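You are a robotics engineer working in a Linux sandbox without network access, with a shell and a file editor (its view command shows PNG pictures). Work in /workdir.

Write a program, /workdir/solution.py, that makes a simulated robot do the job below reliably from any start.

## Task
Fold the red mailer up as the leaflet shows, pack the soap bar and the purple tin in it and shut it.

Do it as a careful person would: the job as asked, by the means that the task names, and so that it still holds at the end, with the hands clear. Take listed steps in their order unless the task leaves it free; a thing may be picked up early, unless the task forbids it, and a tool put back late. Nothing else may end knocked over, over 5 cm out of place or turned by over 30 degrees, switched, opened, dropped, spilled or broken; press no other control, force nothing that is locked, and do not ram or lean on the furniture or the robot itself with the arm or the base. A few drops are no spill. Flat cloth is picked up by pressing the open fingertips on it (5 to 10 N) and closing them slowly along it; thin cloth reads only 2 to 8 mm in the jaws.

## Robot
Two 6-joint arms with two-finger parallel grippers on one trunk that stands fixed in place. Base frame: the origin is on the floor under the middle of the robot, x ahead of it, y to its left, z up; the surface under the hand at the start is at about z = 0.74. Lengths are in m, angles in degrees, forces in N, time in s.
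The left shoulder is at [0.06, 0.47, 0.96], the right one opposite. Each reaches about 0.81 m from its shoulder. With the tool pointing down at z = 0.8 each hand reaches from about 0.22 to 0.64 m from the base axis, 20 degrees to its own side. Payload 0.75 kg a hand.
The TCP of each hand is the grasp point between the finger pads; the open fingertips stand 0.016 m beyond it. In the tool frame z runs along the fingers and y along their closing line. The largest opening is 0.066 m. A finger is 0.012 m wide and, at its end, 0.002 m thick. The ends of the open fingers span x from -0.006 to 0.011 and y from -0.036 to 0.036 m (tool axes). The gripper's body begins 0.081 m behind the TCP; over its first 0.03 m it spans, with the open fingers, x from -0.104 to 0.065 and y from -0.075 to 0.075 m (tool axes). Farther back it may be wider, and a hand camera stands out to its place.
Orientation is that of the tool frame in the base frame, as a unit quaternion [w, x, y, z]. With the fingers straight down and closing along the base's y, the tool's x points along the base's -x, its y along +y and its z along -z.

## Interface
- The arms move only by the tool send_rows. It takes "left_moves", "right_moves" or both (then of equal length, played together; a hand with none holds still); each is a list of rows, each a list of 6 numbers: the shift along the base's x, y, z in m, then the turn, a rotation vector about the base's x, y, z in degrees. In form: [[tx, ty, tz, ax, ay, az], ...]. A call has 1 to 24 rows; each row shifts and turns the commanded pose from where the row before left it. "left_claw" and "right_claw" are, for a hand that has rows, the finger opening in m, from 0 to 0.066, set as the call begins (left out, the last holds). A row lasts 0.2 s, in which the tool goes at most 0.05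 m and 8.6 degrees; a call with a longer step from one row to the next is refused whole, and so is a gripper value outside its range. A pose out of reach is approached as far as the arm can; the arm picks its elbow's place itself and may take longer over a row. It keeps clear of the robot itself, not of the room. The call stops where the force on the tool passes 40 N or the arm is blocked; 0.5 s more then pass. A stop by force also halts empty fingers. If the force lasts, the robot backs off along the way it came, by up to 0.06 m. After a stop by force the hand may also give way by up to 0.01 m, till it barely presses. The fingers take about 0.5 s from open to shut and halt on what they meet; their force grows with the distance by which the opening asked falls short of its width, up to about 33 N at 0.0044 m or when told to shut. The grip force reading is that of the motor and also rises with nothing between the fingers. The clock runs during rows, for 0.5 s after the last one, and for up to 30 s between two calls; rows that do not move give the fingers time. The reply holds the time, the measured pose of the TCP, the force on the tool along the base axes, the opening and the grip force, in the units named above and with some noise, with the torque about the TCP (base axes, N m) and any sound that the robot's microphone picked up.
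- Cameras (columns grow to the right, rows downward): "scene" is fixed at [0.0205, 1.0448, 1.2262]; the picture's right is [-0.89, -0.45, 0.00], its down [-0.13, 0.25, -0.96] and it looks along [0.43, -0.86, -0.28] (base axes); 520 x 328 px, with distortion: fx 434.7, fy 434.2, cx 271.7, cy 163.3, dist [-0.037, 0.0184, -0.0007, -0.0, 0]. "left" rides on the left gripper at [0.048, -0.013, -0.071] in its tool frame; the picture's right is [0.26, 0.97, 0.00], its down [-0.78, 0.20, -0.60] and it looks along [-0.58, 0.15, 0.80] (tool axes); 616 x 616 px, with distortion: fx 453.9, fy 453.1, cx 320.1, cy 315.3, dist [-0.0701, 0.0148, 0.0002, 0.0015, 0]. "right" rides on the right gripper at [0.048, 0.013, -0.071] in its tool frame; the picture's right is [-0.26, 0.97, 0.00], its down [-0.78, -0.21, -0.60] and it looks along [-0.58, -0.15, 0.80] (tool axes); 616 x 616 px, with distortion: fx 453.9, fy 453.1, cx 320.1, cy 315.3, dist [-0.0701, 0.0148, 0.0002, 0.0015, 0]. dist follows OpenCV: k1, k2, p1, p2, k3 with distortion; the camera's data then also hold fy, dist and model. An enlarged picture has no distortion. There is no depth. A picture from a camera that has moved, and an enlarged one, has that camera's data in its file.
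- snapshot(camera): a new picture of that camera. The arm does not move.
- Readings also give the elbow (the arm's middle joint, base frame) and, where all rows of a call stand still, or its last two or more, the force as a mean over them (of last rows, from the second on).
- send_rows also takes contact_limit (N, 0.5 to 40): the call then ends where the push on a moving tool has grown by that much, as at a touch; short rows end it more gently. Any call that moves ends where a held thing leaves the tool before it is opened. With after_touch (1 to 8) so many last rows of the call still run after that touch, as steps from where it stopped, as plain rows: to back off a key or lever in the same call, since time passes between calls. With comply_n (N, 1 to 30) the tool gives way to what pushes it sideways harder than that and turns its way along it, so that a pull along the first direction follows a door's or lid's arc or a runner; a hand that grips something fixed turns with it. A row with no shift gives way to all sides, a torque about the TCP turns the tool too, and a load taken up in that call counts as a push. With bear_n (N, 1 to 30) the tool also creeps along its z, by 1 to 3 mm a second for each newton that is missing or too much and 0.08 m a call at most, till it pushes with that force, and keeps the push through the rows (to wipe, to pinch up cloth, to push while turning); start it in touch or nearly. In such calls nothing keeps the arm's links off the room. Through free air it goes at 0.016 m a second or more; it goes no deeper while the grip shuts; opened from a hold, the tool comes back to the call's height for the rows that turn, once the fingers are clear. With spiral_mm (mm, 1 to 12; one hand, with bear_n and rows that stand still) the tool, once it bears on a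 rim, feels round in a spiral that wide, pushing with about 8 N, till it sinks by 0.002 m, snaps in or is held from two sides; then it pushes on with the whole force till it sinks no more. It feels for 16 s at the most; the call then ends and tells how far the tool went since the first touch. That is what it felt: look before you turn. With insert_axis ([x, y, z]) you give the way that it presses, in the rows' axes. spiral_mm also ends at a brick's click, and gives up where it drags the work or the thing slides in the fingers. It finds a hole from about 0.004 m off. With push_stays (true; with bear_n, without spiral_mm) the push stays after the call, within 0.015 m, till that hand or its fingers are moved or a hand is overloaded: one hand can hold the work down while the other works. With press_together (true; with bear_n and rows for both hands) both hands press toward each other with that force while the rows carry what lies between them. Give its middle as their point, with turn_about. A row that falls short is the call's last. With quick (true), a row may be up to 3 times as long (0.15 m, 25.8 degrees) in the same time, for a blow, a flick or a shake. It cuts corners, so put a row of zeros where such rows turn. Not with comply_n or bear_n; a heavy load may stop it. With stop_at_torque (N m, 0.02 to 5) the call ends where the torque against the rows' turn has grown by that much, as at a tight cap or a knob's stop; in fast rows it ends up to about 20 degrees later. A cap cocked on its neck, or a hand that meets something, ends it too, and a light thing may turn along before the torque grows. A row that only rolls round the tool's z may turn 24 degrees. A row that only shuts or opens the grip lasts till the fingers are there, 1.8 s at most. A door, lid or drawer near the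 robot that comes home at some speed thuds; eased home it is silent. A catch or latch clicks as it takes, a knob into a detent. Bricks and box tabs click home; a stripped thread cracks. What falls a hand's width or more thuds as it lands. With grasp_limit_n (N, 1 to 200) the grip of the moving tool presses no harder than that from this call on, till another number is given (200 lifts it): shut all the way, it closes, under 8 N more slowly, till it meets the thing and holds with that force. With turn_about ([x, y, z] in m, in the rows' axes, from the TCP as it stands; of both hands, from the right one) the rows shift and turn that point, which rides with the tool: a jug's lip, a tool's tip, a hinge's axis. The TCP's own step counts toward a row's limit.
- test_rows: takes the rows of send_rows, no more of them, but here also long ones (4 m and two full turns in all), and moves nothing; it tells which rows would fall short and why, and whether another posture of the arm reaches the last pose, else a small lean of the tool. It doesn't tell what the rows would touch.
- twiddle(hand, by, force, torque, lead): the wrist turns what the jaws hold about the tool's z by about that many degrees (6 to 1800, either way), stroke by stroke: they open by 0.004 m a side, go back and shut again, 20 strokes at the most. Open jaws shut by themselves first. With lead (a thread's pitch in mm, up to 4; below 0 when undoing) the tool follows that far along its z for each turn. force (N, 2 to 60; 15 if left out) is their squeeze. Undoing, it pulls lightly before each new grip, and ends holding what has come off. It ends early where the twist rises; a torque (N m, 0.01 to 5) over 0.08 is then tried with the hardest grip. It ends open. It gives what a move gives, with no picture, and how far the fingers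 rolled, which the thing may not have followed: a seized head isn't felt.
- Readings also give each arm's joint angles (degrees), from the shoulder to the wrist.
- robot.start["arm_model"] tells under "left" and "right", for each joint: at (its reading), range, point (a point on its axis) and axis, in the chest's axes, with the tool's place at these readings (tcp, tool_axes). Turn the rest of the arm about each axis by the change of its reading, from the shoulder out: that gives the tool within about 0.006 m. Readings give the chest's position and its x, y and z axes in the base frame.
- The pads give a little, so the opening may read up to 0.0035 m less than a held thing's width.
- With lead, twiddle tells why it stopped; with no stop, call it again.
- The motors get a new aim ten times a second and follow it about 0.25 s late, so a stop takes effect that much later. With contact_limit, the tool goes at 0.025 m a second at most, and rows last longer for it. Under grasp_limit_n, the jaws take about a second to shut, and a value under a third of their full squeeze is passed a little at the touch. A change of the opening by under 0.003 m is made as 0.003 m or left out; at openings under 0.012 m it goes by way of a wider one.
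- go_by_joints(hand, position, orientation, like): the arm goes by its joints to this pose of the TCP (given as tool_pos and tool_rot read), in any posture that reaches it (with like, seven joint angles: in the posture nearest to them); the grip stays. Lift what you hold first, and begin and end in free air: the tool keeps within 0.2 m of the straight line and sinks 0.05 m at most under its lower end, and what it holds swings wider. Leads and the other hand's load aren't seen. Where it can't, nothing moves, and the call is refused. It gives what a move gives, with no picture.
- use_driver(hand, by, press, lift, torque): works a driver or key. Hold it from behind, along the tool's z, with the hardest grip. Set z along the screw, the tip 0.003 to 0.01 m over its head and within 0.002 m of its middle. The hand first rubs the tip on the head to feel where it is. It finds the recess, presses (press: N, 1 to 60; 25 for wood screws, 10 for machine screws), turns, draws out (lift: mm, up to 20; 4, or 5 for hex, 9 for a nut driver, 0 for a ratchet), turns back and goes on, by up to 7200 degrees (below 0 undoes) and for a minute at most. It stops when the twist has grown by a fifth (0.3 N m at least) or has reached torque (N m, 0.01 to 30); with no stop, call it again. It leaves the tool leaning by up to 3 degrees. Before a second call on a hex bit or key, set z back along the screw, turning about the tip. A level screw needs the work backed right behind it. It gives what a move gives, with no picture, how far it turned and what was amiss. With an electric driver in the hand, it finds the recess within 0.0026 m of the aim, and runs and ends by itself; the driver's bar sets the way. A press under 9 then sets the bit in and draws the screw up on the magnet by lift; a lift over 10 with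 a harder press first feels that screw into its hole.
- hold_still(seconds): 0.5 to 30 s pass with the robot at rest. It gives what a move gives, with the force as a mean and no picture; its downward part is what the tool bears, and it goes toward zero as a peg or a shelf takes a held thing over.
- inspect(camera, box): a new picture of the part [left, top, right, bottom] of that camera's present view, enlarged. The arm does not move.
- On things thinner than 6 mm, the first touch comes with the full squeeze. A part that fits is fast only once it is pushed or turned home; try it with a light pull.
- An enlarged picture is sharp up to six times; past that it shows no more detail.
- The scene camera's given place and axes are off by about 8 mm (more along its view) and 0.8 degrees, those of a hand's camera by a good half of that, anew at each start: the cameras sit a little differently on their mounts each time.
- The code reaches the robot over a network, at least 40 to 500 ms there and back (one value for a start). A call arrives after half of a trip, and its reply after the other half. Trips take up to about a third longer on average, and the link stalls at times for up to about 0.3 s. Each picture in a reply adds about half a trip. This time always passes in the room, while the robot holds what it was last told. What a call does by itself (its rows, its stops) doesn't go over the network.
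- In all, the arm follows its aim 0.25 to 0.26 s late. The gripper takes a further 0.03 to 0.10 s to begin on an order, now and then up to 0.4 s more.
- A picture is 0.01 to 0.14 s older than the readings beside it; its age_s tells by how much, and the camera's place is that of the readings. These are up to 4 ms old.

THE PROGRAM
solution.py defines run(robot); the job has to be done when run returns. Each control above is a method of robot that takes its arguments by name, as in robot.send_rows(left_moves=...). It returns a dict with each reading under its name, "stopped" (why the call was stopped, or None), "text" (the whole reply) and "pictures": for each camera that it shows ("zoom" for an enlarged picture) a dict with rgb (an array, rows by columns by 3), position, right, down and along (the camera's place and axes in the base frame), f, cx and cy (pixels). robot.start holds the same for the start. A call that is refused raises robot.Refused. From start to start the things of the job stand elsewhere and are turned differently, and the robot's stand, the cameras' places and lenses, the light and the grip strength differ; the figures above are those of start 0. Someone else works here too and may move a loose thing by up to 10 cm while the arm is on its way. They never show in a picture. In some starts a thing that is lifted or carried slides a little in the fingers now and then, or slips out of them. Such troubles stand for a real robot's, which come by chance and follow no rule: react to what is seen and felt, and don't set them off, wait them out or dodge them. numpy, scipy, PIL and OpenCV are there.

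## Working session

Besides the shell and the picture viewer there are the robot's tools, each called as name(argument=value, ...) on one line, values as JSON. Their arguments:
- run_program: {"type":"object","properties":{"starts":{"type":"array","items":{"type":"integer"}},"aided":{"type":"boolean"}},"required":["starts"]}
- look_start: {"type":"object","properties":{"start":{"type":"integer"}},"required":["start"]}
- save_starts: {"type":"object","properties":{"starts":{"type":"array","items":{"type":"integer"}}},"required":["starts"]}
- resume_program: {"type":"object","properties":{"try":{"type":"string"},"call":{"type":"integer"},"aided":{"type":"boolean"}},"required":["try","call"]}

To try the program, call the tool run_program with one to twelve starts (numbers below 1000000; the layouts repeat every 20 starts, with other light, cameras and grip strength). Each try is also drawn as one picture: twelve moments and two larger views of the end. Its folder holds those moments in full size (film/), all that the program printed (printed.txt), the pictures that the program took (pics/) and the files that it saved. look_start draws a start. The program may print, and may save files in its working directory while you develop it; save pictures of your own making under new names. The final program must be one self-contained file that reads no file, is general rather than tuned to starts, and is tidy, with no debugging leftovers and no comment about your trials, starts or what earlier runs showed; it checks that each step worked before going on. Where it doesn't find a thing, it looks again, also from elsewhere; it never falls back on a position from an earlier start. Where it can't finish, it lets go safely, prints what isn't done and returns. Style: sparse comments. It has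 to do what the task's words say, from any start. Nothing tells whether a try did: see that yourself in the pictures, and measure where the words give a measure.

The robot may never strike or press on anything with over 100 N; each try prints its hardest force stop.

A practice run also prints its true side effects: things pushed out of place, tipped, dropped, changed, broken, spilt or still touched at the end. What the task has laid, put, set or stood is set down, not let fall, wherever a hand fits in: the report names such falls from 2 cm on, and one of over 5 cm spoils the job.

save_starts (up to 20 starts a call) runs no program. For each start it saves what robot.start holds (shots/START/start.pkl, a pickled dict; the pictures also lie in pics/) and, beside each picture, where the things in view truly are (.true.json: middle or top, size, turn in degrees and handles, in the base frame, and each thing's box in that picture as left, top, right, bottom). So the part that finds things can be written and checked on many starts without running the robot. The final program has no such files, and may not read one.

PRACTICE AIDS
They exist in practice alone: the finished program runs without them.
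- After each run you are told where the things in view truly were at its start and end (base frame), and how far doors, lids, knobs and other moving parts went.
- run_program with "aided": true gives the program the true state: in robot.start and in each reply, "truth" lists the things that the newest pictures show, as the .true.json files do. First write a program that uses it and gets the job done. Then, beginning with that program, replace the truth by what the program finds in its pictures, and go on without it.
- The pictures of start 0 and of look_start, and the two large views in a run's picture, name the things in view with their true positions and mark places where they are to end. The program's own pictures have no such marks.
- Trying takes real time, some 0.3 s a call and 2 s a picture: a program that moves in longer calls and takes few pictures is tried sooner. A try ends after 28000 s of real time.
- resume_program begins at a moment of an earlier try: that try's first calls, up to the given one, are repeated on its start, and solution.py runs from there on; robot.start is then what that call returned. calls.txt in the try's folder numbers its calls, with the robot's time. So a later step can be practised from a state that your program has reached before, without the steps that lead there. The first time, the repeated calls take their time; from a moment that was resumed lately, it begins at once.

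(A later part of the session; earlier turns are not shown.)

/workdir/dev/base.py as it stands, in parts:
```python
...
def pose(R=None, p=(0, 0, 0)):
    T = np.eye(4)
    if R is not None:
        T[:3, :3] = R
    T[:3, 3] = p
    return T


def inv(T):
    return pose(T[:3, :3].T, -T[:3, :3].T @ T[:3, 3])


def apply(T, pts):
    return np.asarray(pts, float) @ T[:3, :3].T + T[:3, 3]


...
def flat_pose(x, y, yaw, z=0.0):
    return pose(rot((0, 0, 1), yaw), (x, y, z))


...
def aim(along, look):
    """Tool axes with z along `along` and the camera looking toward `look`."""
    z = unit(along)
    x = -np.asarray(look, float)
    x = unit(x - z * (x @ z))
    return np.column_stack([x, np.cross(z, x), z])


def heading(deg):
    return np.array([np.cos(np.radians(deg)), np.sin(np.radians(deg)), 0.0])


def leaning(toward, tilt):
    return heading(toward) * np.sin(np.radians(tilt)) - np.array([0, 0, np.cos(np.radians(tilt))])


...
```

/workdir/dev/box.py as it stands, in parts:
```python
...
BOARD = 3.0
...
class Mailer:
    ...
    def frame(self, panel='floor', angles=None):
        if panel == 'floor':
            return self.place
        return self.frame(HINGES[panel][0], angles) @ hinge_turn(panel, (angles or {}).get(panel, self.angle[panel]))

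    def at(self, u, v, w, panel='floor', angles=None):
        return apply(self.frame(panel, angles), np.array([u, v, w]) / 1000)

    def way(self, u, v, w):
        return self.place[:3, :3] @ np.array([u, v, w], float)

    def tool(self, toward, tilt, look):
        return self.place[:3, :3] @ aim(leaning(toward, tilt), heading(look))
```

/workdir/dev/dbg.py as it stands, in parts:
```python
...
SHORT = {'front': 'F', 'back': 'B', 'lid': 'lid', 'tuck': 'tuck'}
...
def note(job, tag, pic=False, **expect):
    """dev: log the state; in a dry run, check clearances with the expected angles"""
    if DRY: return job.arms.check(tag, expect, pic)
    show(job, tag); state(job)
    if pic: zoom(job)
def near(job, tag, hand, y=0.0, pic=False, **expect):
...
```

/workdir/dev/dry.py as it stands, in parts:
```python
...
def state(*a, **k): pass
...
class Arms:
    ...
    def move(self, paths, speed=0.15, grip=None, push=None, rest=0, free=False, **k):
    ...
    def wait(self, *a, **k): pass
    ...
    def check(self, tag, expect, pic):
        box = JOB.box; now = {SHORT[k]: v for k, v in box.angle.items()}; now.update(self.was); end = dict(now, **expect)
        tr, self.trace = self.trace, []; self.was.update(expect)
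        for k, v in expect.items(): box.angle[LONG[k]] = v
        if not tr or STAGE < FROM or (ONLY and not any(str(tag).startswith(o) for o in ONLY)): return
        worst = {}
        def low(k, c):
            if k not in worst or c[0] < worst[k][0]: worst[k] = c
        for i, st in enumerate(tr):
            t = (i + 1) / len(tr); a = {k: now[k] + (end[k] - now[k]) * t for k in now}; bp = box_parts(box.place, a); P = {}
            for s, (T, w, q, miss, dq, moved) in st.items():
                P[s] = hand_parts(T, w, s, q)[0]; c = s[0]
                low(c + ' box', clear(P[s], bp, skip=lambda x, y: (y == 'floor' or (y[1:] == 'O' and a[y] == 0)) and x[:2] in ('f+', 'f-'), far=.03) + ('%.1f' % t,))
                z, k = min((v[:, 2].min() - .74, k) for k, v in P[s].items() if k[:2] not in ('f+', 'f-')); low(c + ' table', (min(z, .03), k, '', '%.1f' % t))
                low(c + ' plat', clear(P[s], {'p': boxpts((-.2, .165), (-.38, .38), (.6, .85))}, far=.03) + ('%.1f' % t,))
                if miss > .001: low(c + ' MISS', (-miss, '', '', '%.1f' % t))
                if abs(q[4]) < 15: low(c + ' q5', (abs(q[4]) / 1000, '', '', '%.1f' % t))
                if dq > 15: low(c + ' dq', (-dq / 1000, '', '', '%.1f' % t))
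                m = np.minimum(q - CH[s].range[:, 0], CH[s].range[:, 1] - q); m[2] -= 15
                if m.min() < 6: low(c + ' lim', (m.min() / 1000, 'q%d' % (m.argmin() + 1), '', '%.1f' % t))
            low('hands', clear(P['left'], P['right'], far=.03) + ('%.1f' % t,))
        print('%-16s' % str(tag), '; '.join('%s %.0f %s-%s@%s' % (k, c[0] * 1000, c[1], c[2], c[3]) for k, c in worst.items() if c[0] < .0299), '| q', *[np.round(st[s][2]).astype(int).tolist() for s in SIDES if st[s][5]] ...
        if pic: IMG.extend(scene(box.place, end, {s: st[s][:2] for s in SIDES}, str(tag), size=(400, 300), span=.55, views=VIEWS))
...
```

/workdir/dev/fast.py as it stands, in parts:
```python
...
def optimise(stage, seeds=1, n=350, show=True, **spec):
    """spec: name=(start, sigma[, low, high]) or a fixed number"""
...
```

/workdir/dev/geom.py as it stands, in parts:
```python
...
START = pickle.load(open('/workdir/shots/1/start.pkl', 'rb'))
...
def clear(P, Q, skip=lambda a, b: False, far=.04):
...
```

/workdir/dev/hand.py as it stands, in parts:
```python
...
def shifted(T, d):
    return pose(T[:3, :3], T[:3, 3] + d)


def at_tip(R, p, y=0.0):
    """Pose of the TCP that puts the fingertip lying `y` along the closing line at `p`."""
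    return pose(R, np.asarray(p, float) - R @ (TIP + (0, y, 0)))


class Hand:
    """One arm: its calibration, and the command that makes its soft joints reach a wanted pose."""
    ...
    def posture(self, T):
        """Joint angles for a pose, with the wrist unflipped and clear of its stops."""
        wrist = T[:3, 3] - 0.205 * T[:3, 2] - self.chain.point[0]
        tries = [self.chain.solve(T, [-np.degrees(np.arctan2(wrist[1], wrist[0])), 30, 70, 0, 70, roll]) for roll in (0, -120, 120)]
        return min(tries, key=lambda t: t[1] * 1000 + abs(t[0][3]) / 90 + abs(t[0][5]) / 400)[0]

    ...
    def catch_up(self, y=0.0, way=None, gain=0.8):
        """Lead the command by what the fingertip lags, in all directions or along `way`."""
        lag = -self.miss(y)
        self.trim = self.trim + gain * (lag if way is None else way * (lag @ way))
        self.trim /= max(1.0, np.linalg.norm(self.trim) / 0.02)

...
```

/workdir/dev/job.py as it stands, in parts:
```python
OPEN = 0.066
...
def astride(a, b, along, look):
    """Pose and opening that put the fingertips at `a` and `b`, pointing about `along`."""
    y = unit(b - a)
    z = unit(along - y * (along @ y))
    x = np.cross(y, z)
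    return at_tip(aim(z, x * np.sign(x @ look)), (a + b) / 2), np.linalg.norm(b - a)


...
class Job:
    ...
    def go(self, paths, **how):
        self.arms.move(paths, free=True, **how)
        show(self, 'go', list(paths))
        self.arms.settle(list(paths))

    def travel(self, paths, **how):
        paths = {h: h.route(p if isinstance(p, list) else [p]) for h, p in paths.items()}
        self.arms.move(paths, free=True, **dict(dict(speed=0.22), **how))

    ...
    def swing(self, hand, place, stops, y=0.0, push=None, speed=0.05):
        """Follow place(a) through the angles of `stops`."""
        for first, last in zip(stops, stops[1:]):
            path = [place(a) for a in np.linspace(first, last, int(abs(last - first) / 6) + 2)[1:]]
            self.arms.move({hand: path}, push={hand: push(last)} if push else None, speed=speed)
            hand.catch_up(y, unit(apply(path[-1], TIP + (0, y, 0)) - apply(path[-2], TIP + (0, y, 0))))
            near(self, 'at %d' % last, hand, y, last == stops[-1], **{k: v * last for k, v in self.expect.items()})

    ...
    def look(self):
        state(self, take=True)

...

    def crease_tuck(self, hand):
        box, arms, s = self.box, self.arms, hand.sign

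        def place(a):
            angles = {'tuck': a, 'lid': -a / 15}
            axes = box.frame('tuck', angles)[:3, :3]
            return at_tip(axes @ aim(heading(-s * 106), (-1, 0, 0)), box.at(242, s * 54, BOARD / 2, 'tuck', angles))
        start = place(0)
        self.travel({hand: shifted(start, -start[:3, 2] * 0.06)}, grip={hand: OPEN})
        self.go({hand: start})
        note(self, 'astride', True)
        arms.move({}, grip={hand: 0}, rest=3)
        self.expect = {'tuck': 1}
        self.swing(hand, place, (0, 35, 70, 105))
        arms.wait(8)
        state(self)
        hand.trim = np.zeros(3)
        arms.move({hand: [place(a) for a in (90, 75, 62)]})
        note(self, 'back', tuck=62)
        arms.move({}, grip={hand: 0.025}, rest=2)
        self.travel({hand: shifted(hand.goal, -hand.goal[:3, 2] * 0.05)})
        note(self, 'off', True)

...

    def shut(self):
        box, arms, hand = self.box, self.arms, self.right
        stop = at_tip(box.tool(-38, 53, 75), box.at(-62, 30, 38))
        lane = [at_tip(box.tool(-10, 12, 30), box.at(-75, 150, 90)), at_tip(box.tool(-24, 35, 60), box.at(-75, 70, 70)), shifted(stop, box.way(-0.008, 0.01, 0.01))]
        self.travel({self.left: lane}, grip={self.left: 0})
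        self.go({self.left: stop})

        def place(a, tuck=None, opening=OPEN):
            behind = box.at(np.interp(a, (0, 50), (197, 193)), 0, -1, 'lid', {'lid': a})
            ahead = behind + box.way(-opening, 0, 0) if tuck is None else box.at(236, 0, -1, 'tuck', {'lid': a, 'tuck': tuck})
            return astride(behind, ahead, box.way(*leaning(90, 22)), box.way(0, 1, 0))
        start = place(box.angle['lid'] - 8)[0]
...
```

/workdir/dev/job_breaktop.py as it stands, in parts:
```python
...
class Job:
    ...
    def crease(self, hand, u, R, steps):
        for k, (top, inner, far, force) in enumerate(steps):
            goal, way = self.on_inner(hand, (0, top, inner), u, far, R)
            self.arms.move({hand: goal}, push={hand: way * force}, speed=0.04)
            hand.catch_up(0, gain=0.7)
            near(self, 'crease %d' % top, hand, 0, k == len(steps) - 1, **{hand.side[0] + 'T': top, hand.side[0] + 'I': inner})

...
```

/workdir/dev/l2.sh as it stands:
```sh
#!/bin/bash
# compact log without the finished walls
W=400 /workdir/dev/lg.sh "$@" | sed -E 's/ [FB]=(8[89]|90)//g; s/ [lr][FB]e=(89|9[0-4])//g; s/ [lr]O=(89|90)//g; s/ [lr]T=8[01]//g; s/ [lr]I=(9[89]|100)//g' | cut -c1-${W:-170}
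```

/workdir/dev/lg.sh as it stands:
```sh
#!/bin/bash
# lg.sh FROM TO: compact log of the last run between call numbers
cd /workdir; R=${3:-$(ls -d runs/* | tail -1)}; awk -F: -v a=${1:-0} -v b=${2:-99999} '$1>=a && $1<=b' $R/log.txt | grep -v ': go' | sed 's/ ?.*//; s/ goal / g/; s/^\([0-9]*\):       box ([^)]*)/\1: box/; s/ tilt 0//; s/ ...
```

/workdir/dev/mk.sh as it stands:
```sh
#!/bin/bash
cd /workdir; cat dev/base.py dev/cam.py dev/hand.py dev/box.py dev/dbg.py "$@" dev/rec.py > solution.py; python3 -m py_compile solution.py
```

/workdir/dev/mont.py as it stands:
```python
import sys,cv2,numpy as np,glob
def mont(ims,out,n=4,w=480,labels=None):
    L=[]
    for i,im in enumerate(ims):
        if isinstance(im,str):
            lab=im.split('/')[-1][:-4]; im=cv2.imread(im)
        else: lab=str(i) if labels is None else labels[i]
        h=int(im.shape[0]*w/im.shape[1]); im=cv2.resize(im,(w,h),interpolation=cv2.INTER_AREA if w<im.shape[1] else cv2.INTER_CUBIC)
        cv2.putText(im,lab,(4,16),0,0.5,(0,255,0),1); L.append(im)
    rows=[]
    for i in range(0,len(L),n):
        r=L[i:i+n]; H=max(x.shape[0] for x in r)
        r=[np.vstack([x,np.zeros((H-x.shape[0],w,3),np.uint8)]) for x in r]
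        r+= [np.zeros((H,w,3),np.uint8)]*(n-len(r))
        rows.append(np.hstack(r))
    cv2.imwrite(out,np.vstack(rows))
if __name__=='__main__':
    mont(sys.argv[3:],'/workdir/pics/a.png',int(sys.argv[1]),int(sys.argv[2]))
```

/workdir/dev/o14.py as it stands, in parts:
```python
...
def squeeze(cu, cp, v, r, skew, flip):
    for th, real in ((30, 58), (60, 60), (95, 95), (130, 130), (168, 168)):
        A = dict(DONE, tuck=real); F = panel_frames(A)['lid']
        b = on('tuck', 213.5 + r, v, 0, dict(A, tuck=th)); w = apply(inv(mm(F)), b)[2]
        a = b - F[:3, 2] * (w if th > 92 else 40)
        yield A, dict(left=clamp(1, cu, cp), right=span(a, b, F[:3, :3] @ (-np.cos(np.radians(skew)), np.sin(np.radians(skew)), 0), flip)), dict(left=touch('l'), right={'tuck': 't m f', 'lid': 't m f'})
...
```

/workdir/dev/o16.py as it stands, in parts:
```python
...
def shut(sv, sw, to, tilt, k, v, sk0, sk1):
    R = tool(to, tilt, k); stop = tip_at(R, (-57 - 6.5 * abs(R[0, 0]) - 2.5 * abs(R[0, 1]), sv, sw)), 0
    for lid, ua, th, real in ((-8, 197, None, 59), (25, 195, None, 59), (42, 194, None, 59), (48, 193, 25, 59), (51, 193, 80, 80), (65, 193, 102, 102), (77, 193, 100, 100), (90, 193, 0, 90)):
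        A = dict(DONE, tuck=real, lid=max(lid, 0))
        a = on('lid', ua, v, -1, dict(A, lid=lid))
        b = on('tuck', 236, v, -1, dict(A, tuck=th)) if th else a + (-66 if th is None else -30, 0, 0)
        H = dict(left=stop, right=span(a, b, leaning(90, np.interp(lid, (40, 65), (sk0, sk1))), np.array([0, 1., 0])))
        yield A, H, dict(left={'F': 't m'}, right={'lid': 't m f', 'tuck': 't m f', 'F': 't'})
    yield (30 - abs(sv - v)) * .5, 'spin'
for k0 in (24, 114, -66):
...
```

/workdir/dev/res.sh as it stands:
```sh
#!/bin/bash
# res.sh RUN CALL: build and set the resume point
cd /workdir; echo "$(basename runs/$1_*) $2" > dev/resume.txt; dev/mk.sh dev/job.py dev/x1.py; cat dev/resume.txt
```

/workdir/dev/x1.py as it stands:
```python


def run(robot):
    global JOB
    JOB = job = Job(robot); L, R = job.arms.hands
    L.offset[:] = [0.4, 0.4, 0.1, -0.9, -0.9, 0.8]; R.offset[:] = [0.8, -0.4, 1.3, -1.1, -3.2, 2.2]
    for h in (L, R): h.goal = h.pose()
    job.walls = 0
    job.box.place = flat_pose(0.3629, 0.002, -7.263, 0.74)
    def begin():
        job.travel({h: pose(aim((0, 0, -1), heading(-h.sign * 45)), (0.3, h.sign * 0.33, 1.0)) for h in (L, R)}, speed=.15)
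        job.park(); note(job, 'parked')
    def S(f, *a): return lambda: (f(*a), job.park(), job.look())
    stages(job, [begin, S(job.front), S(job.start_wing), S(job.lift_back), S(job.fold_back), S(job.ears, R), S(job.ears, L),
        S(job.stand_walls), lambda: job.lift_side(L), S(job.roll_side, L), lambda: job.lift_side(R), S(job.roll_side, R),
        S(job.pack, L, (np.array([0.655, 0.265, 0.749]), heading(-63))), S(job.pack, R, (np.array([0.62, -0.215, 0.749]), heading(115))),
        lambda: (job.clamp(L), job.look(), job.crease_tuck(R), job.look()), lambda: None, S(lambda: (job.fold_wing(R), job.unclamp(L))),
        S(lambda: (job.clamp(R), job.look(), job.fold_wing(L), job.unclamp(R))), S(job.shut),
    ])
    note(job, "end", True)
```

```bash
cd /workdir; python3 - <<'E'
s=open('dev/job.py').read()
a=s.index("    def crease_tuck"); b=s.index("    def shut")
s=s[:a]+'''    def crease(self, hand, flap, spot, axes, peak):
        """Pinch a flap of the lid and twist it about its crease."""
        box, arms = self.box, self.arms

        def place(a):
            angles = {flap: a, 'lid': -a / 18}
            return at_tip(box.frame(flap, angles)[:3, :3] @ axes, box.at(*spot, BOARD / 2, flap, angles))
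        start = place(box.angle[flap])
        self.travel({hand: shifted(start, -start[:3, 2] * 0.06)}, grip={hand: OPEN})
        self.go({hand: start})
        note(self, 'astride', True)
        arms.move({}, grip={hand: 0}, rest=3)
        self.expect = {SHORT[flap]: 1}
        self.swing(hand, place, np.linspace(box.angle[flap], peak, 4))
        arms.wait(8)
        state(self)
        hand.trim = np.zeros(3)
        arms.move({hand: [place(peak * t) for t in (0.85, 0.7, 0.58)]})
        note(self, 'back', **{SHORT[flap]: peak * .58})
        arms.move({}, grip={hand: 0.025}, rest=2)
        self.travel({hand: shifted(hand.goal, -hand.goal[:3, 2] * 0.06)})
        note(self, 'off', True)

    def crease_tuck(self, hand):
        self.crease(hand, 'tuck', (242, hand.sign * 54), aim(heading(-hand.sign * 106), (-1, 0, 0)), 100)

    def crease_wing(self, hand):
        self.crease(hand, hand.side + ' wing', (176, hand.sign * 107), aim(heading(-hand.sign * 143), (1, 0, 0)), 88)

    def fold_wing(self, hand):
        """One finger sweeps the wing over; past square the other one backs the lid, and they squeeze."""
        box, arms, wing = self.box, self.arms, hand.side + ' wing'
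        lid = box.frame('lid', {'lid': -3})

        def place(a):
            front = box.at(172, hand.sign * 113, 0, wing, {wing: a, 'lid': -3})
            depth = apply(inv(lid), front)[2] if a > 92 else 0.038
            return astride(front - lid[:3, 2] * depth, front, lid[:3, :3] @ heading(-hand.sign * 102), lid[:3, 0])
        stops = (box.angle[wing] - 35, 65, 90, 110, 130, 145, 155)
        start, opening = place(stops[0])
        self.travel({hand: shifted(start, -start[:3, 2] * 0.07)}, grip={hand: opening})
        self.go({hand: start})
        note(self, 'behind', True)
        for first, last in zip(stops, stops[1:]):
            arms.move({hand: [place(a)[0] for a in np.linspace(first, last, 4)[1:]]}, grip={hand: place(last)[1]}, speed=0.04)
            hand.catch_up(gain=0.6)
            near(self, 'at %d' % last, hand, 0, last in (90, stops[-1]), **{SHORT[wing]: last})
        arms.wait(10)
        state(self)
        hand.trim = np.zeros(3)
        for a in (135, 110, 80):
            arms.move({hand: place(a)[0]}, grip={hand: place(a)[1]})
            near(self, 'back %d' % a, hand, 0, False, **{SHORT[wing]: max(a, 94)})
        self.travel({hand: shifted(hand.goal, -hand.goal[:3, 2] * 0.06)})
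        note(self, 'off', True)

'''+s[b:]
s=s.replace("lane = [at_tip(box.tool(-10, 12, 30), box.at(-75, 150, 90)), at_tip(box.tool(-24, 35, 60), box.at(-75, 70, 70)), shifted(stop, box.way(-0.008, 0.01, 0.01))]",
"lane = [at_tip(box.tool(-10, 12, 30), box.at(-75, 150, 90)), at_tip(box.tool(-24, 35, 60), box.at(-75, 70, 70)), shifted(stop, box.way(-0.008, 0.01, 0.01))]")
open('dev/job.py','w').write(s)
s=open('dev/x1.py').read()
s=s.replace("lambda: None, S(lambda: (job.fold_wing(R)","lambda: (job.crease_wing(R), job.look()), S(lambda: (job.fold_wing(R)").replace("job.look(), job.fold_wing(L)","job.look(), job.crease_wing(L), job.look(), job.fold_wing(L)")
open('dev/x1.py','w').write(s)
E
cat > /tmp/q.py <<'E'
exec(open('/workdir/dev/geom.py').read()); exec(open('/workdir/dev/box.py').read())
box=Mailer(flat_pose(.376,-.005,-6,.74)); h=Hand(START,'left')
for t,p in (((-38,53,75),(-62,30,38)),((-38,53,20),(-62,30,38)),((-24,35,60),(-75,70,70)),((-10,12,30),(-75,150,90)),((-66,46,24),(-68,26,24))):
    T=at_tip(box.tool(*t),box.at(*p)); print(t,h.posture(T))
print(h.posture(pose(aim(leaning(-90, 10), heading(-90)), (0.34, 0.26, 0.93))), h.chain.range.T)
E
python3 /tmp/q.py
```

```text
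(-38, 53, 75) [ 66.9  33.4 121.1  37.5 -30.6  85.1]
(-38, 53, 20) [ 66.9  33.2 120.9  37.8 -30.4  49.8]
(-24, 35, 60) [ 66.8  22.2 117.5 -62.3  22.8 175. ]
(-10, 12, 30) [ 54.6  16.3 113.  -11.2  41.8  86.9]
(-66, 46, 24) [ 55.   33.5 118.1 142.3  20.2 -66.1]
[ 32.    0.3 116.    9.9  58.7 -62.8] [[-175. -104.    2. -175. -105. -175.]
 [ 175.   70.  178.  175.  126.  175.]]
```

```bash
cd /workdir; python3 - <<'E'
s=open('dev/job.py').read()
s=s.replace("stop = at_tip(box.tool(-38, 53, 75), box.at(-62, 30, 38))","stop = at_tip(box.tool(-66, 48, 42), box.at(-68, 30, 30))")
s=s.replace("lane = [at_tip(box.tool(-10, 12, 30), box.at(-75, 150, 90)), at_tip(box.tool(-24, 35, 60), box.at(-75, 70, 70)), shifted(stop, box.way(-0.008, 0.01, 0.01))]",
"lane = [shifted(stop, box.way(-0.02, 0.08, 0.06)), shifted(stop, box.way(-0.012, 0, 0))]")
open('dev/job.py','w').write(s)
E
sed -i 's/job.box.place = flat_pose(0.3629, 0.002, -7.263, 0.74)/job.box.place = flat_pose(0.3629, 0.002, -7.263, 0.74)/; s/lambda: (job.clamp(L), job.look()/lambda: (DRY and setattr(job.box, "place", flat_pose(.376, -.005, -6, .74)), job.clamp(L), job.look()/' dev/x1.py
python3 dev/dry.py dev/job.py dev/x1.py 15 | sed 's/l box -5 f-1-lO@...;//; s/r box -5 f+1-rO@...;//' | grep -v '^at 1[0-9][0-9]\|^back 1' | cut -c1-200; dev/res.sh 044 661
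```

```text
astride          l box -5 f+1-lI@0.0; r box 18 f-1-rW@0.3 | q [31, 25, 99, 47, 44, -83]
at 29            l box -5 f+1-lI@0.2; r box -4 f+1-rW@0.2 | q [40, 18, 109, 32, 23, -39]
at 58            l box -5 f+1-lI@0.2; r box -4 f+1-rW@0.6; r dq -19 -@0.4 | q [51, 19, 105, -22, 27, 44]
at 88            l box -5 f+1-lI@0.2; r box -6 f+1-tuck@1.0 | q [58, 28, 89, -31, 53, 79]
back             l box -5 f+1-lI@0.1; r box -4 f+1-rW@1.0 | q [48, 18, 108, -12, 23, 26]
off              l box -5 f+1-lI@0.2; r box 8 f+1-rW@0.4 | q [49, 8, 111, -10, 29, 25]
behind           l box -5 f+1-lI@0.0; r box 20 f+1-rW@1.0 | q [21, 38, 111, 105, 67, -142]
at 65            l box -5 f+1-lI@0.3; r box -1 f+1-rW@1.0 | q [25, 36, 114, 110, 65, -144]
at 90            l box -5 f+1-lI@0.5; r box -2 f+1-rW@1.0 | q [27, 37, 112, 112, 64, -144]
back 80          l box -5 f+1-lI@0.5; r box 2 f+1-rW@0.5 | q [26, 36, 113, 111, 64, -144]
off              l box -5 f+1-lI@0.2; r box 17 f-1-rW@0.2 | q [18, 32, 120, 104, 69, -145]
clamp            l box 8 f+1-lI@0.0; r box -5 f+1-rO@1.0 | q
astride          r box -5 f+1-rO@0.1 | q [31, 34, 83, 43, 57, -86]
at 29            l box -4 f-1-lW@0.2; r box -5 f+1-rO@0.2 | q [37, 25, 98, 37, 34, -55]
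at 58            l box -4 f-1-lW@0.6;  l dq -16 -@0.8 | q [47, 23, 100, -4, 27, 15]
at 88            l box -6 f-1-tuck@1.0; r box -5 f+1-rO@0.2 | q [56, 29, 87, -28, 47, 64]
back             l box -4 f-1-lW@1.0; r box -5 f+1-rO@0.1 | q [45, 22, 101, 9, 25, -6]
off              l box 8 f-1-lW@0.4; r box -5 f+1-rO@0.2 | q [44, 13, 105, 8, 31, -5]
behind           l box 20 f-1-lW@1.0; r box -5 f+1-rO@0.0 | q [21, 46, 91, 91, 72, -129]
at 65            l box -1 f-1-lW@1.0; r box -5 f+1-rO@0.3 | q [24, 44, 96, 95, 70, -132]
at 90            l box -2 f-1-lW@1.0; r box -5 f+1-rO@0.5 | q [26, 44, 96, 96, 69, -132]
back 80          l box 2 f-1-lW@0.5; r box -5 f+1-rO@0.5 | q [25, 43, 96, 96, 70, -132]
off              l box 20 f+1-lW@0.2; r box -5 f+1-rO@0.2 | q [17, 40, 101, 90, 74, -132]
behind           l box -3 f-1-F@0.7; l table 28 rail-@0.7; r box 8 f+1-rO@0.0 | q [47, 38, 67, 15, 58, -43]
at 15            l box -3 f-1-F@0.3; l table 28 rail-@0.3; r box 0 f-1-lid@1.0 | q [50, 34, 75, 15, 54, -40]
at 32            l box -3 f-1-F@0.5; l table 28 rail-@0.5; r box -0 f-1-lid@1.0 | q [53, 32, 80, 15, 50, -39]
at 42            l box -3 f-1-F@1.0; l table 28 rail-@1.0; r box -1 f-1-lid@1.0 | q [54, 31, 82, 15, 48, -38]
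astride          l box -3 f-1-F@0.1; l table 28 rail-@0.1; r box -5 f-1-lid@0.7 | q [43, 45, 64, 42, 76, -46]
guide 50         l box -3 f-1-F@0.3; l table 28 rail-@0.3; r box -2 f-1-lid@0.3 | q [48, 38, 73, 29, 61, -45]
guide 51         l box -3 f-1-F@0.3; l table 28 rail-@0.3; r box -2 f-1-lid@0.3 | q [53, 33, 82, 16, 48, -40]
guide 53         l box -3 f-1-F@0.3; l table 28 rail-@0.3; r box -2 f+1-tuck@0.3 | q [58, 30, 89, 0, 36, -29]
guide 65         l box -3 f-1-F@0.3; l table 28 rail-@0.3; r box -2 f+1-tuck@0.3 | q [63, 29, 98, -32, 24, 0]
guide 77         l box -3 f-1-F@0.5; l table 28 rail-@0.5; r box -2 f+1-tuck@0.5; r dq -22 -@1.0 | q [68, 32, 104, -75, 23, 41]
upright          l box -3 f-1-F@0.1; l table 28 rail-@0.1; r box -2 f-1-lid@1.0; r dq -19 -@0.3 | q [56, 34, 87, 16, 40, -39]
shut             l box -3 f-1-F@1.0; l table 28 rail-@1.0; r box -2 f-1-lid@1.0 | q [56, 35, 88, 16, 39, -39]
shut             l box -3 f-1-F@1.0; l table 28 rail-@1.0; r box -2 f-1-lid@1.0 | q [56, 36, 88, 17, 38, -40]
off              l box -3 f-1-F@0.1; l table 28 rail-@0.1; r box 8 f-1-lid@0.1 | q [55, 26, 89, 15, 47, -38]
later            l box -3 f-1-F@0.0; l table 28 rail-@0.0 | q [46, 15, 136, 129, 24, -47]
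end               | q [32, 0, 116, 10, 59, -63] [32, 0, 116, 10, 59, -63]
044_start1 661
```

```bash
cd /workdir; sed -i 's/(1, 0, 0)), 88)/(1, 0, 0)), 85)/; s/leaning(90, 22)/leaning(90, 17)/' dev/job.py; dev/res.sh 044 661
```

```text
044_start1 661
```

resume_program(try="runs/044_start1", call=661, aided=true)

```text
start 1: the program ran to its end; ended at 978 s after 180 calls; force stops 0; side effects: none; picture: runs/047_start1/film.png
truly, at the start (base frame, m): red mailer middle [0.363, 0.002, 0.741], turned -97.0 degrees; soap bar middle [0.655, 0.265, 0.749], turned -63.0 degrees; red mailer inside top [0.367, 0.001, 0.743], turned -97.0 degrees; purple tin middle [0.62, -0.215, 0.749], turned 115.0 degrees; red mailer right outer wall middle [0.348, -0.113, 0.741], turned to -0.0 degrees (shut 90.0, open 0.0); red mailer right wall top middle [0.345, -0.144, 0.741], turned to 0.0 degrees (shut 90.0, open 0.0); red mailer right front ear middle [0.27, -0.096, 0.741], turned to -0.0 degrees (shut 90.0, open 0.0); red mailer right inner wall middle [0.341, -0.174, 0.741], turned to 0.0 degrees (shut 90.0, open 0.0); red mailer right back ear middle [0.429, -0.116, 0.741], turned to 0.0 degrees (shut 90.0, open 0.0); red mailer front wall middle [0.282, 0.012, 0.741], turned to 0.0 degrees (shut 90.0, open 0.0); red mailer back wall middle [0.444, -0.008, 0.741], turned to -0.0 degrees (shut 90.0, open 0.0); red mailer right lid wing middle [0.512, -0.115, 0.741], turned to 0.0 degrees (shut 90.0, open 0.0); red mailer lid middle [0.523, -0.018, 0.741], turned to -0.0 degrees (shut 90.0, open 0.0); red mailer left outer wall middle [0.378, 0.117, 0.741], turned to -0.0 degrees (shut 90.0, open 0.0); red mailer left front ear middle [0.297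, 0.12, 0.741], turned to -0.0 degrees (shut 90.0, open 0.0); red mailer left back ear middle [0.456, 0.1, 0.741], turned to 0.0 degrees (shut 90.0, open 0.0)
truly, at the end (base frame, m): red mailer middle [0.395, -0.017, 0.741], turned -96.0 degrees; soap bar middle [0.406, 0.01, 0.752], turned -6.0 degrees; red mailer inside top [0.399, -0.017, 0.743], turned -96.0 degrees; purple tin middle [0.393, -0.047, 0.752], turned 174.0 degrees; red mailer right lid wing middle [0.385, -0.092, 0.81], turned to 94.0 degrees (shut 90.0, open 0.0); red mailer right wall top middle [0.386, -0.102, 0.797], turned to 81.7 degrees (shut 90.0, open 0.0); orange salt slab middle [0.33, -0.384, 0.753], turned -94.0 degrees; red mailer right outer wall middle [0.386, -0.105, 0.769], turned to 89.6 degrees (shut 90.0, open 0.0); pink salt slab middle [0.42, -0.386, 0.753], turned -94.0 degrees; red mailer right inner wall middle [0.386, -0.098, 0.77], turned to 97.5 degrees (shut 90.0, open 0.0); red mailer left lid wing middle [0.4, 0.058, 0.81], turned to 94.2 degrees (shut 90.0, open 0.0); red mailer left wall top middle [0.403, 0.068, 0.797], turned to 80.7 degrees (shut 90.0, open 0.0); red mailer left front ear middle [0.373, 0.071, 0.767], turned to 89.5 degrees (shut 90.0, open 0.0); red mailer tuck flap middle [0.346, -0.012, 0.873], turned to -13.2 degrees (shut 90.0, open 0.0); red mailer left outer wall middle [0.404, 0.071, 0.769], turned to 89.6 degrees (shut 90.0, open 0.0); red mailer left inner wall middle [0.403, 0.064, 0.771], turned to 98.4 degrees (shut 90.0, open 0.0)
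truly, parts that move: red mailer right outer wall turns from 90 (shut) to 0 (open) degrees: -0 at the start, -0 to 90.4 on the way, 89.6 at the end; red mailer right wall top turns from 90 (shut) to 0 (open) degrees: 0 at the start, 0 to 81.7 on the way, 81.7 at the end; red mailer right front ear turns from 90 (shut) to 0 (open) degrees: -0 at the start, -0 to -0 on the way, -0 at the end; red mailer right inner wall turns from 90 (shut) to 0 (open) degrees: 0 at the start, 0 to 98.8 on the way, 97.5 at the end; red mailer right back ear turns from 90 (shut) to 0 (open) degrees: 0 at the start, 0 to 0 on the way, 0 at the end; red mailer front wall turns from 90 (shut) to 0 (open) degrees: 0 at the start, 0 to 90.8 on the way, 90.6 at the end; red mailer back wall turns from 90 (shut) to 0 (open) degrees: -0 at the start, -0 to 91.4 on the way, 90.8 at the end; red mailer right lid wing turns from 90 (shut) to 0 (open) degrees: 0 at the start, -0.3 to 157.7 on the way, 94 at the end
```

```bash
cd /workdir; dev/l2.sh 661 900 | grep -v ': box'; ls runs/047_start1/pics/*zoom.png | tail -13 | head -12 > /tmp/f; python3 dev/mont.py 4 400 $(cat /tmp/f)
```

```text
666: astride | l (-25 83 43) e(4 -2 -1) F(-0 -1 4) w8.7 | r (57 -107 125) e(1 0 2) F(2 1 -2) w66.1 
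671: at 28 r (44.6 -103.7 126.9) g(44 -103 124) F (3 1 -0) w2 tuck=59 rW=27 
673: at 56 r (35.7 -93.0 128.7) g(35 -93 125) F (-3 -7 5) w2 lid=-2 tuck=59 rW=56 
675: at 85 r (33.8 -79.3 129.8) g(32 -80 126) F (-1 -5 5) w2 lid=-4 tuck=59 rW=85 
679: back | l (-25 84 43) e(4 -2 -1) F(-2 1 4) w8.7 | r (37 -96 128) e(0 0 3) F(2 4 -1) w2.0 
682: off | l (-25 84 43) e(4 -2 -1) F(0 0 4) w8.7 
685: ==== checkpoint after stage 15
687: behind | l (-25 83 43) e(4 -2 -1) F(-0 -1 4) w8.7 | r (71 -112 119) e(1 0 -0) F(-3 -2 1) w38.1 
691: at 65 r (46.2 -94.4 121.2) g(45 -94 120) F (3 1 -3) w38 rW=64 
693: at 90 r (41.7 -78.8 121.0) g(41 -78 120) F (-2 -3 3) w38 tuck=59 rW=91 
696: at 110 r (42.3 -66.5 120.1) g(42 -66 120) F (-2 -4 2) w35 tuck=59 rW=112 
698: at 130 r (44.9 -54.6 119.8) g(45 -55 120) F (-4 -4 2) w30 tuck=59 rW=132 
700: at 145 r (47.9 -47.5 119.2) g(48 -48 120) F (-3 -3 2) w23 lid=-2 tuck=59 rW=146 
702: at 155 r (50.4 -44.7 119.4) g(51 -45 120) F (-3 -4 2) w16 tuck=59 rW=157 
707: back 135 r (45.7 -52.5 122.8) g(46 -52 120) F (3 2 -4) w28 lid=-2 tuck=59 rW=135 
709: back 110 r (41.7 -65.2 122.6) g(42 -66 120) F (2 2 -2) w36 tuck=59 rW=111 
711: back 80 r (42.7 -84.2 123.3) g(42 -85 120) F (2 2 -4) w39 tuck=59 rW=94 
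712: off | l (-25 84 43) e(5 -2 -1) F(0 1 4) w8.7 | r (43 -143 134) e(0 1 1) F(3 1 -3) w38.9 
718: ==== checkpoint after stage 16
721: clamp | r (-27 -84 43) e(0 1 -1) F(-2 -1 4) w8.7 
728: astride | l (54 107 123) e(-1 -0 -1) F(4 -2 -1) w65.5 | r (-27 -85 43) e(0 1 -1) F(-2 -2 6) w8.7 
733: at 28 l (41.4 103.9 123.1) g(42 103 124) F (3 -1 -0) w2 tuck=58 lW=27 rT=82 rW=94 
735: at 56 l (31.2 93.3 125.4) g(33 93 125) F (-4 3 -2) w2 box (-1 1) 0.5 lid=-2 tuck=58 lW=55 rT=82 rW=94 
737: at 85 l (29.0 79.9 125.1) g(30 80 126) F (-3 3 1) w2 lid=-4 tuck=58 lW=84 rT=82 rW=94 
741: back | l (34 96 125) e(-0 -0 1) F(3 -4 -2) w2.0 | r (-26 -85 44) e(1 1 -0) F(-1 -1 5) w8.7 
744: off | r (-26 -85 43) e(1 1 -1) F(-0 -1 5) w8.7 
749: behind | l (71 113 118) e(1 0 -0) F(-4 1 1) w38.1 | r (-27 -85 43) e(1 1 -1) F(-0 -0 4) w8.7 
753: at 65 l (47.0 95.0 119.5) g(45 94 120) F (4 -0 -3) w38 tuck=58 lW=63 rT=82 rW=94 
755: at 90 l (42.5 78.8 121.9) g(41 78 120) F (-3 2 -0) w38 tuck=58 lW=88 rT=82 rW=94 
758: at 110 l (42.7 66.6 119.7) g(42 66 120) F (-3 4 4) w35 box (1 -0) -0.5 tuck=58 lW=112 rT=82 rW=94 
760: at 130 l (44.2 55.2 119.2) g(45 55 120) F (-3 3 2) w30 box (1 -0) -0.5 tuck=58 lW=131 rT=82 rW=94 
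762: at 145 l (47.7 48.4 119.8) g(48 48 120) F (-5 3 2) w23 box (1 -0) -0.3 lid=-2 tuck=58 lW=145 rT=82 rW=94 
764: at 155 l (51.3 44.4 119.8) g(51 45 120) F (-4 4 2) w16 box (1 -0) -0.3 lid=-2 tuck=58 lW=158 rT=82 rW=94 
769: back 135 l (46.9 51.8 119.8) g(46 52 120) F (3 -1 -4) w29 box (1 -1) -0.7 lid=-2 tuck=58 lW=135 rT=82 rW=94 
771: back 110 l (42.3 65.7 120.3) g(42 66 120) F (2 -1 -3) w36 box (1 -1) -0.7 tuck=58 lW=110 rT=82 rW=94 
773: back 80 l (42.2 84.5 120.8) g(42 85 120) F (4 -2 -2) w39 box (1 -1) -0.7 tuck=58 lW=95 rT=82 rW=94 
774: off | l (43 143 132) e(-0 -1 -1) F(3 -1 -2) w39.2 | r (-26 -86 44) e(2 1 -0) F(-1 -2 6) w8.7 
780: ==== checkpoint after stage 17
787: behind | l (-67 29 29) e(1 -1 -1) F(-2 0 0) w0.0 | r (38 1 145) e(0 1 2) F(6 5 1) w65.5 
791: at 15 r (39.4 -1.5 144.3) g(35 0 141) F (5 5 1) w66 box (-2 -1) -1.8 B=91 lid=8 tuck=58 lW=94 rT=82 rW=94 
793: at 32 r (14.2 -1.0 136.7) g(12 0 131) F (4 4 1) w66 box (-4 -2) -3.2 B=91 lid=24 tuck=58 lW=94 rT=82 rW=94 
795: at 42 r (1.5 -0.5 129.3) g(-0 0 121) F (4 4 3) w66 box (-4 -2) -3.4 B=91 lid=33 tuck=46 lW=94 rT=82 rW=94 
801: astride r (-38.1 1.3 122.8) g(-25 0 125) F (-6 -4 4) w43 box (12 -4) -3.0 F=91 lid=58 tuck=-27 lW=94 rT=82 rW=94 
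804: guide 50 r (-35.7 -0.7 115.5) g(-28 0 117) F (4 4 1) w41 box (18 -5) -3.0 F=91 lid=58 tuck=-20 lW=94 rT=82 rW=94 
807: guide 51 r (-32.0 1.6 111.7) g(-27 0 111) F (3 5 1) w37 box (19 -5) -4.0 F=91 lid=57 tuck=-15 lW=94 rT=82 rW=94 
810: guide 53 r (-28.1 0.5 107.2) g(-26 0 105) F (3 6 1) w32 box (17 -5) -4.0 F=91 lid=56 tuck=-14 lW=94 rT=82 rW=94 
813: guide 65 r (-38.3 -0.7 78.7) g(-34 0 87) F (1 1 3) w31 box (17 -5) -4.4 F=91 lid=72 tuck=-11 lW=94 rT=82 rW=94 
816: guide 77 r (-39.0 -0.8 65.5) g(-39 0 68) F (1 -0 4) w31 box (17 -6) -4.4 F=91 lid=78 tuck=-14 lW=94 rT=82 rW=94 
819: upright r (-26.4 1.1 72.3) g(-28 -0 73) F (-2 -2 3) w31 box (16 -6) -4.7 F=91 lid=81 tuck=-50 lW=94 rT=82 rW=94 
822: shut r (-28.9 -2.7 59.0) g(-29 -0 64) F (1 2 5) w31 box (16 -8) -2.8 F=91 lid=88 tuck=-55 lW=94 rT=82 rW=94 
825: shut r (-27.9 -1.2 58.8) g(-30 0 57) F (-1 -6 25) w31 box (17 -7) -2.8 F=91 lid=89 tuck=-55 lW=94 rT=82 rW=94 
830: off | l (-66 30 26) e(2 0 -4) F(0 1 0) w0.0 | r (-43 -14 136) e(2 0 1) F(2 5 -1) w30.2 
835: later | l (-88 111 93) e(0 1 3) F(1 -1 -2) w0.0 
839: ==== checkpoint after stage 18
839: end 
```

View /workdir/pics/a.png

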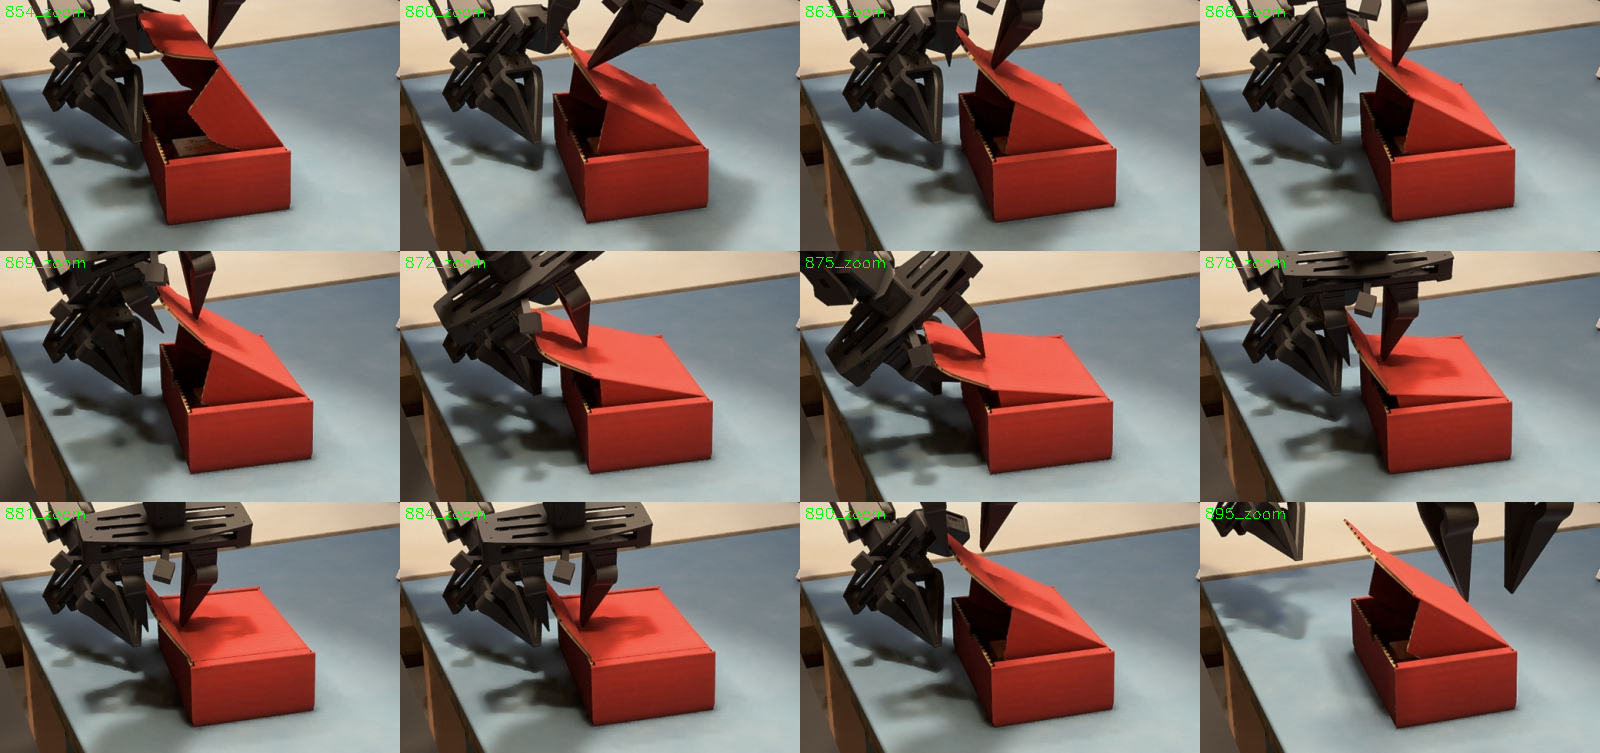

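```bash
cd /workdir; python3 - <<'E'
s=open('dev/dry.py').read()
s=s.replace("""                low(c + ' box', clear(P[s], bp, skip=lambda x, y: (y == 'floor' or (y[1:] == 'O' and a[y] == 0)) and x[:2] in ('f+', 'f-'), far=.03) + ('%.1f' % t,))
""","""                fing = {k: v for k, v in P[s].items() if k[:2] in ('f+', 'f-')}
                low(c + ' body', clear({k: v for k, v in P[s].items() if k not in fing}, bp, far=.03) + ('%.1f' % t,))
                for y in bp:
                    if y == 'floor' or (y[1:] == 'O' and a[y] == 0) or y[1:] in ('t1', 't2'): continue
                    d = clear(fing, {y: bp[y]}, far=.006)
                    if d[1]: FING[c] = dict(FING.get(c, {}), **{y: min(d[0], FING.get(c, {}).get(y, 1))})
""").replace("        worst = {}\n","        worst = {}; FING = {}\n")
s=s.replace("print('%-16s' % str(tag), ","print('%-10s' % str(tag), *['%s[%s]' % (c, ' '.join('%s%+.0f' % (y, d * 1000) for y, d in v.items())) for c, v in FING.items()], ")
open('dev/dry.py','w').write(s)
s=open('dev/o16.py').read()
s=s.replace("(25, 195, None, 59), (42, 194, None, 59),","(25, 195, None, 55), (34, 195, None, 55), (42, 194, None, 52), (50, 193, None, 52),")
s=s[:s.index("for k0")]+"""for k0 in (20, 40, 114):
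    optimise(shut, 2, 200, sv=(36, 8), sw=(38, 6, 12, 44), to=(-66, 10, -90, -55), tilt=(56, 6, 15, 66), k=(k0, 20), v=(4, 6, -6, 12), sk0=(18, 6, 0, 30), sk1=(18, 6, 0, 30), x=378, y=-6, yaw=-6)
"""
s=s.replace("(30 - abs(sv - v)) * .5","(45 - abs(sv - v)) * .5").replace("'tuck': 't m f', 'F': 't'}","'tuck': 't m f', 'F': 't m'}")
open('dev/o16.py','w').write(s)
E
python3 dev/o16.py
```

```text
shut -7.0 x=378 y=-6 yaw=-6 sv=43 sw=44 to=-66 tilt=52 k=47 v=1 sk0=18 sk1=21 | -3 l f--tuck@8; 0 l m--tuck@9; 1 l f+-F@0; 2 spin@10; 3 l q4@0
shut -5.7 x=378 y=-6 yaw=-6 sv=59 sw=44 to=-67 tilt=50 k=44 v=12 sk0=21 sk1=21 | -1 spin@10; 1 l m--tuck@9; 1 l f+-lO@0; 6 l q4@0; 7 hands rail-block@9
shut -6.4 x=378 y=-6 yaw=-6 sv=51 sw=44 to=-65 tilt=49 k=74 v=10 sk0=14 sk1=22 | -1 l m--tuck@9; -1 l f--tuck@8; 0 l f--lI@0; 2 spin@10; 4 l q4@0
shut -6.5 x=378 y=-6 yaw=-6 sv=50 sw=44 to=-65 tilt=50 k=75 v=9 sk0=26 sk1=21 | -1 l m--tuck@9; -1 l f--tuck@8; 1 l f--lI@0; 2 spin@10; 3 l q4@0
shut -7.6 x=378 y=-6 yaw=-6 sv=48 sw=44 to=-64 tilt=49 k=117 v=4 sk0=18 sk1=19 | -3 l f--tuck@8; -0 l f--F@0; 0 spin@10; 2 l q4@0; 4 hands rail-block@8
shut -5.9 x=378 y=-6 yaw=-6 sv=59 sw=44 to=-66 tilt=47 k=129 v=12 sk0=21 sk1=23 | -1 spin@10; 0 l m--tuck@9; 1 l f--lO@0; 2 hands rail-block@8; 5 r q5@7
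```

```bash
cd /workdir; python3 - <<'E'
s=open('dev/job.py').read()
s=s.replace("stop = at_tip(box.tool(-66, 48, 42), box.at(-68, 30, 30))","stop = at_tip(box.tool(-64, 51, 40), box.at(-64, 44, 41))")
s=s.replace(", 0, -1, 'lid'",", 8, -1, 'lid'").replace("box.at(236, 0, -1","box.at(236, 8, -1").replace("leaning(90, 17)","leaning(90, 19)")
open('dev/job.py','w').write(s)
E
python3 dev/dry.py dev/job.py dev/x1.py 18 | cut -c1-200; dev/res.sh 047 780
```

```text
behind     l[F-5 lFe+6] r body 12 cam-rW@0.0 | q [48, 41, 61, 12, 63, -40]
at 15      l[F-5 lFe+6] r[lid+1] r body 22 cam-tuck@0.3 | q [52, 37, 69, 12, 59, -37]
at 32      l[F-5 lFe+6] r[lid-0] l body 18 rail-tuck@1.0 | q [54, 35, 74, 11, 55, -35]
at 42      l[F-5 lFe+6] r[lid-1 tuck+5] l body 17 rail-tuck@1.0 | q [55, 34, 77, 11, 53, -34]
astride    l[F-5 lFe+6] r[lid-5 tuck+3] l body 18 rail-tuck@0.1 | q [44, 49, 56, 40, 81, -42]
guide 50   l[F-5 lFe+6] r[lid-2 tuck+0] l body 22 rail-tuck@0.3 | q [49, 41, 67, 25, 66, -41]
guide 51   l[F-5 lFe+6] r[lid-2 tuck-1] l body 26 rail-lid@0.3 | q [54, 35, 76, 13, 53, -36]
guide 53   l[F-5 lFe+6] r[lid-2 tuck-2] l body 27 rail-lid@0.3 | q [59, 32, 84, -3, 42, -25]
guide 65   l[F-5 lFe+6] r[lid-1 tuck-1] l body 28 rail-lid@0.3 | q [65, 31, 93, -30, 31, -2]
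guide 77   l[F-5 lFe+6] r[lid-1 tuck-1] r dq -18 -@1.0; hands 21 rail-block@1.0 | q [69, 33, 99, -64, 28, 30]
upright    l[F-5 lFe+6] r[lid-2 tuck+1] hands 21 rail-block@0.1 | q [57, 37, 82, 12, 45, -35]
shut       l[F-5 lFe+6] r[lid-2]  | q [57, 37, 82, 12, 44, -35]
shut       l[F-5 lFe+6] r[F+3 lid-2] hands 30 rail-block@1.0 | q [57, 38, 83, 13, 43, -35]
off        l[F-5 lFe+6]  | q [56, 29, 83, 11, 52, -34]
later      l[F-5 lFe+6]  | q [44, 12, 139, 133, 28, -54]
end         | q [32, 0, 116, 10, 59, -63] [32, 0, 116, 10, 59, -63]
047_start1 780
```

```bash
cd /workdir; sed -i 's/box.at(-64, 44, 41)/box.at(-68, 44, 41)/' dev/job.py; dev/res.sh 047 780
```

```text
047_start1 780
```

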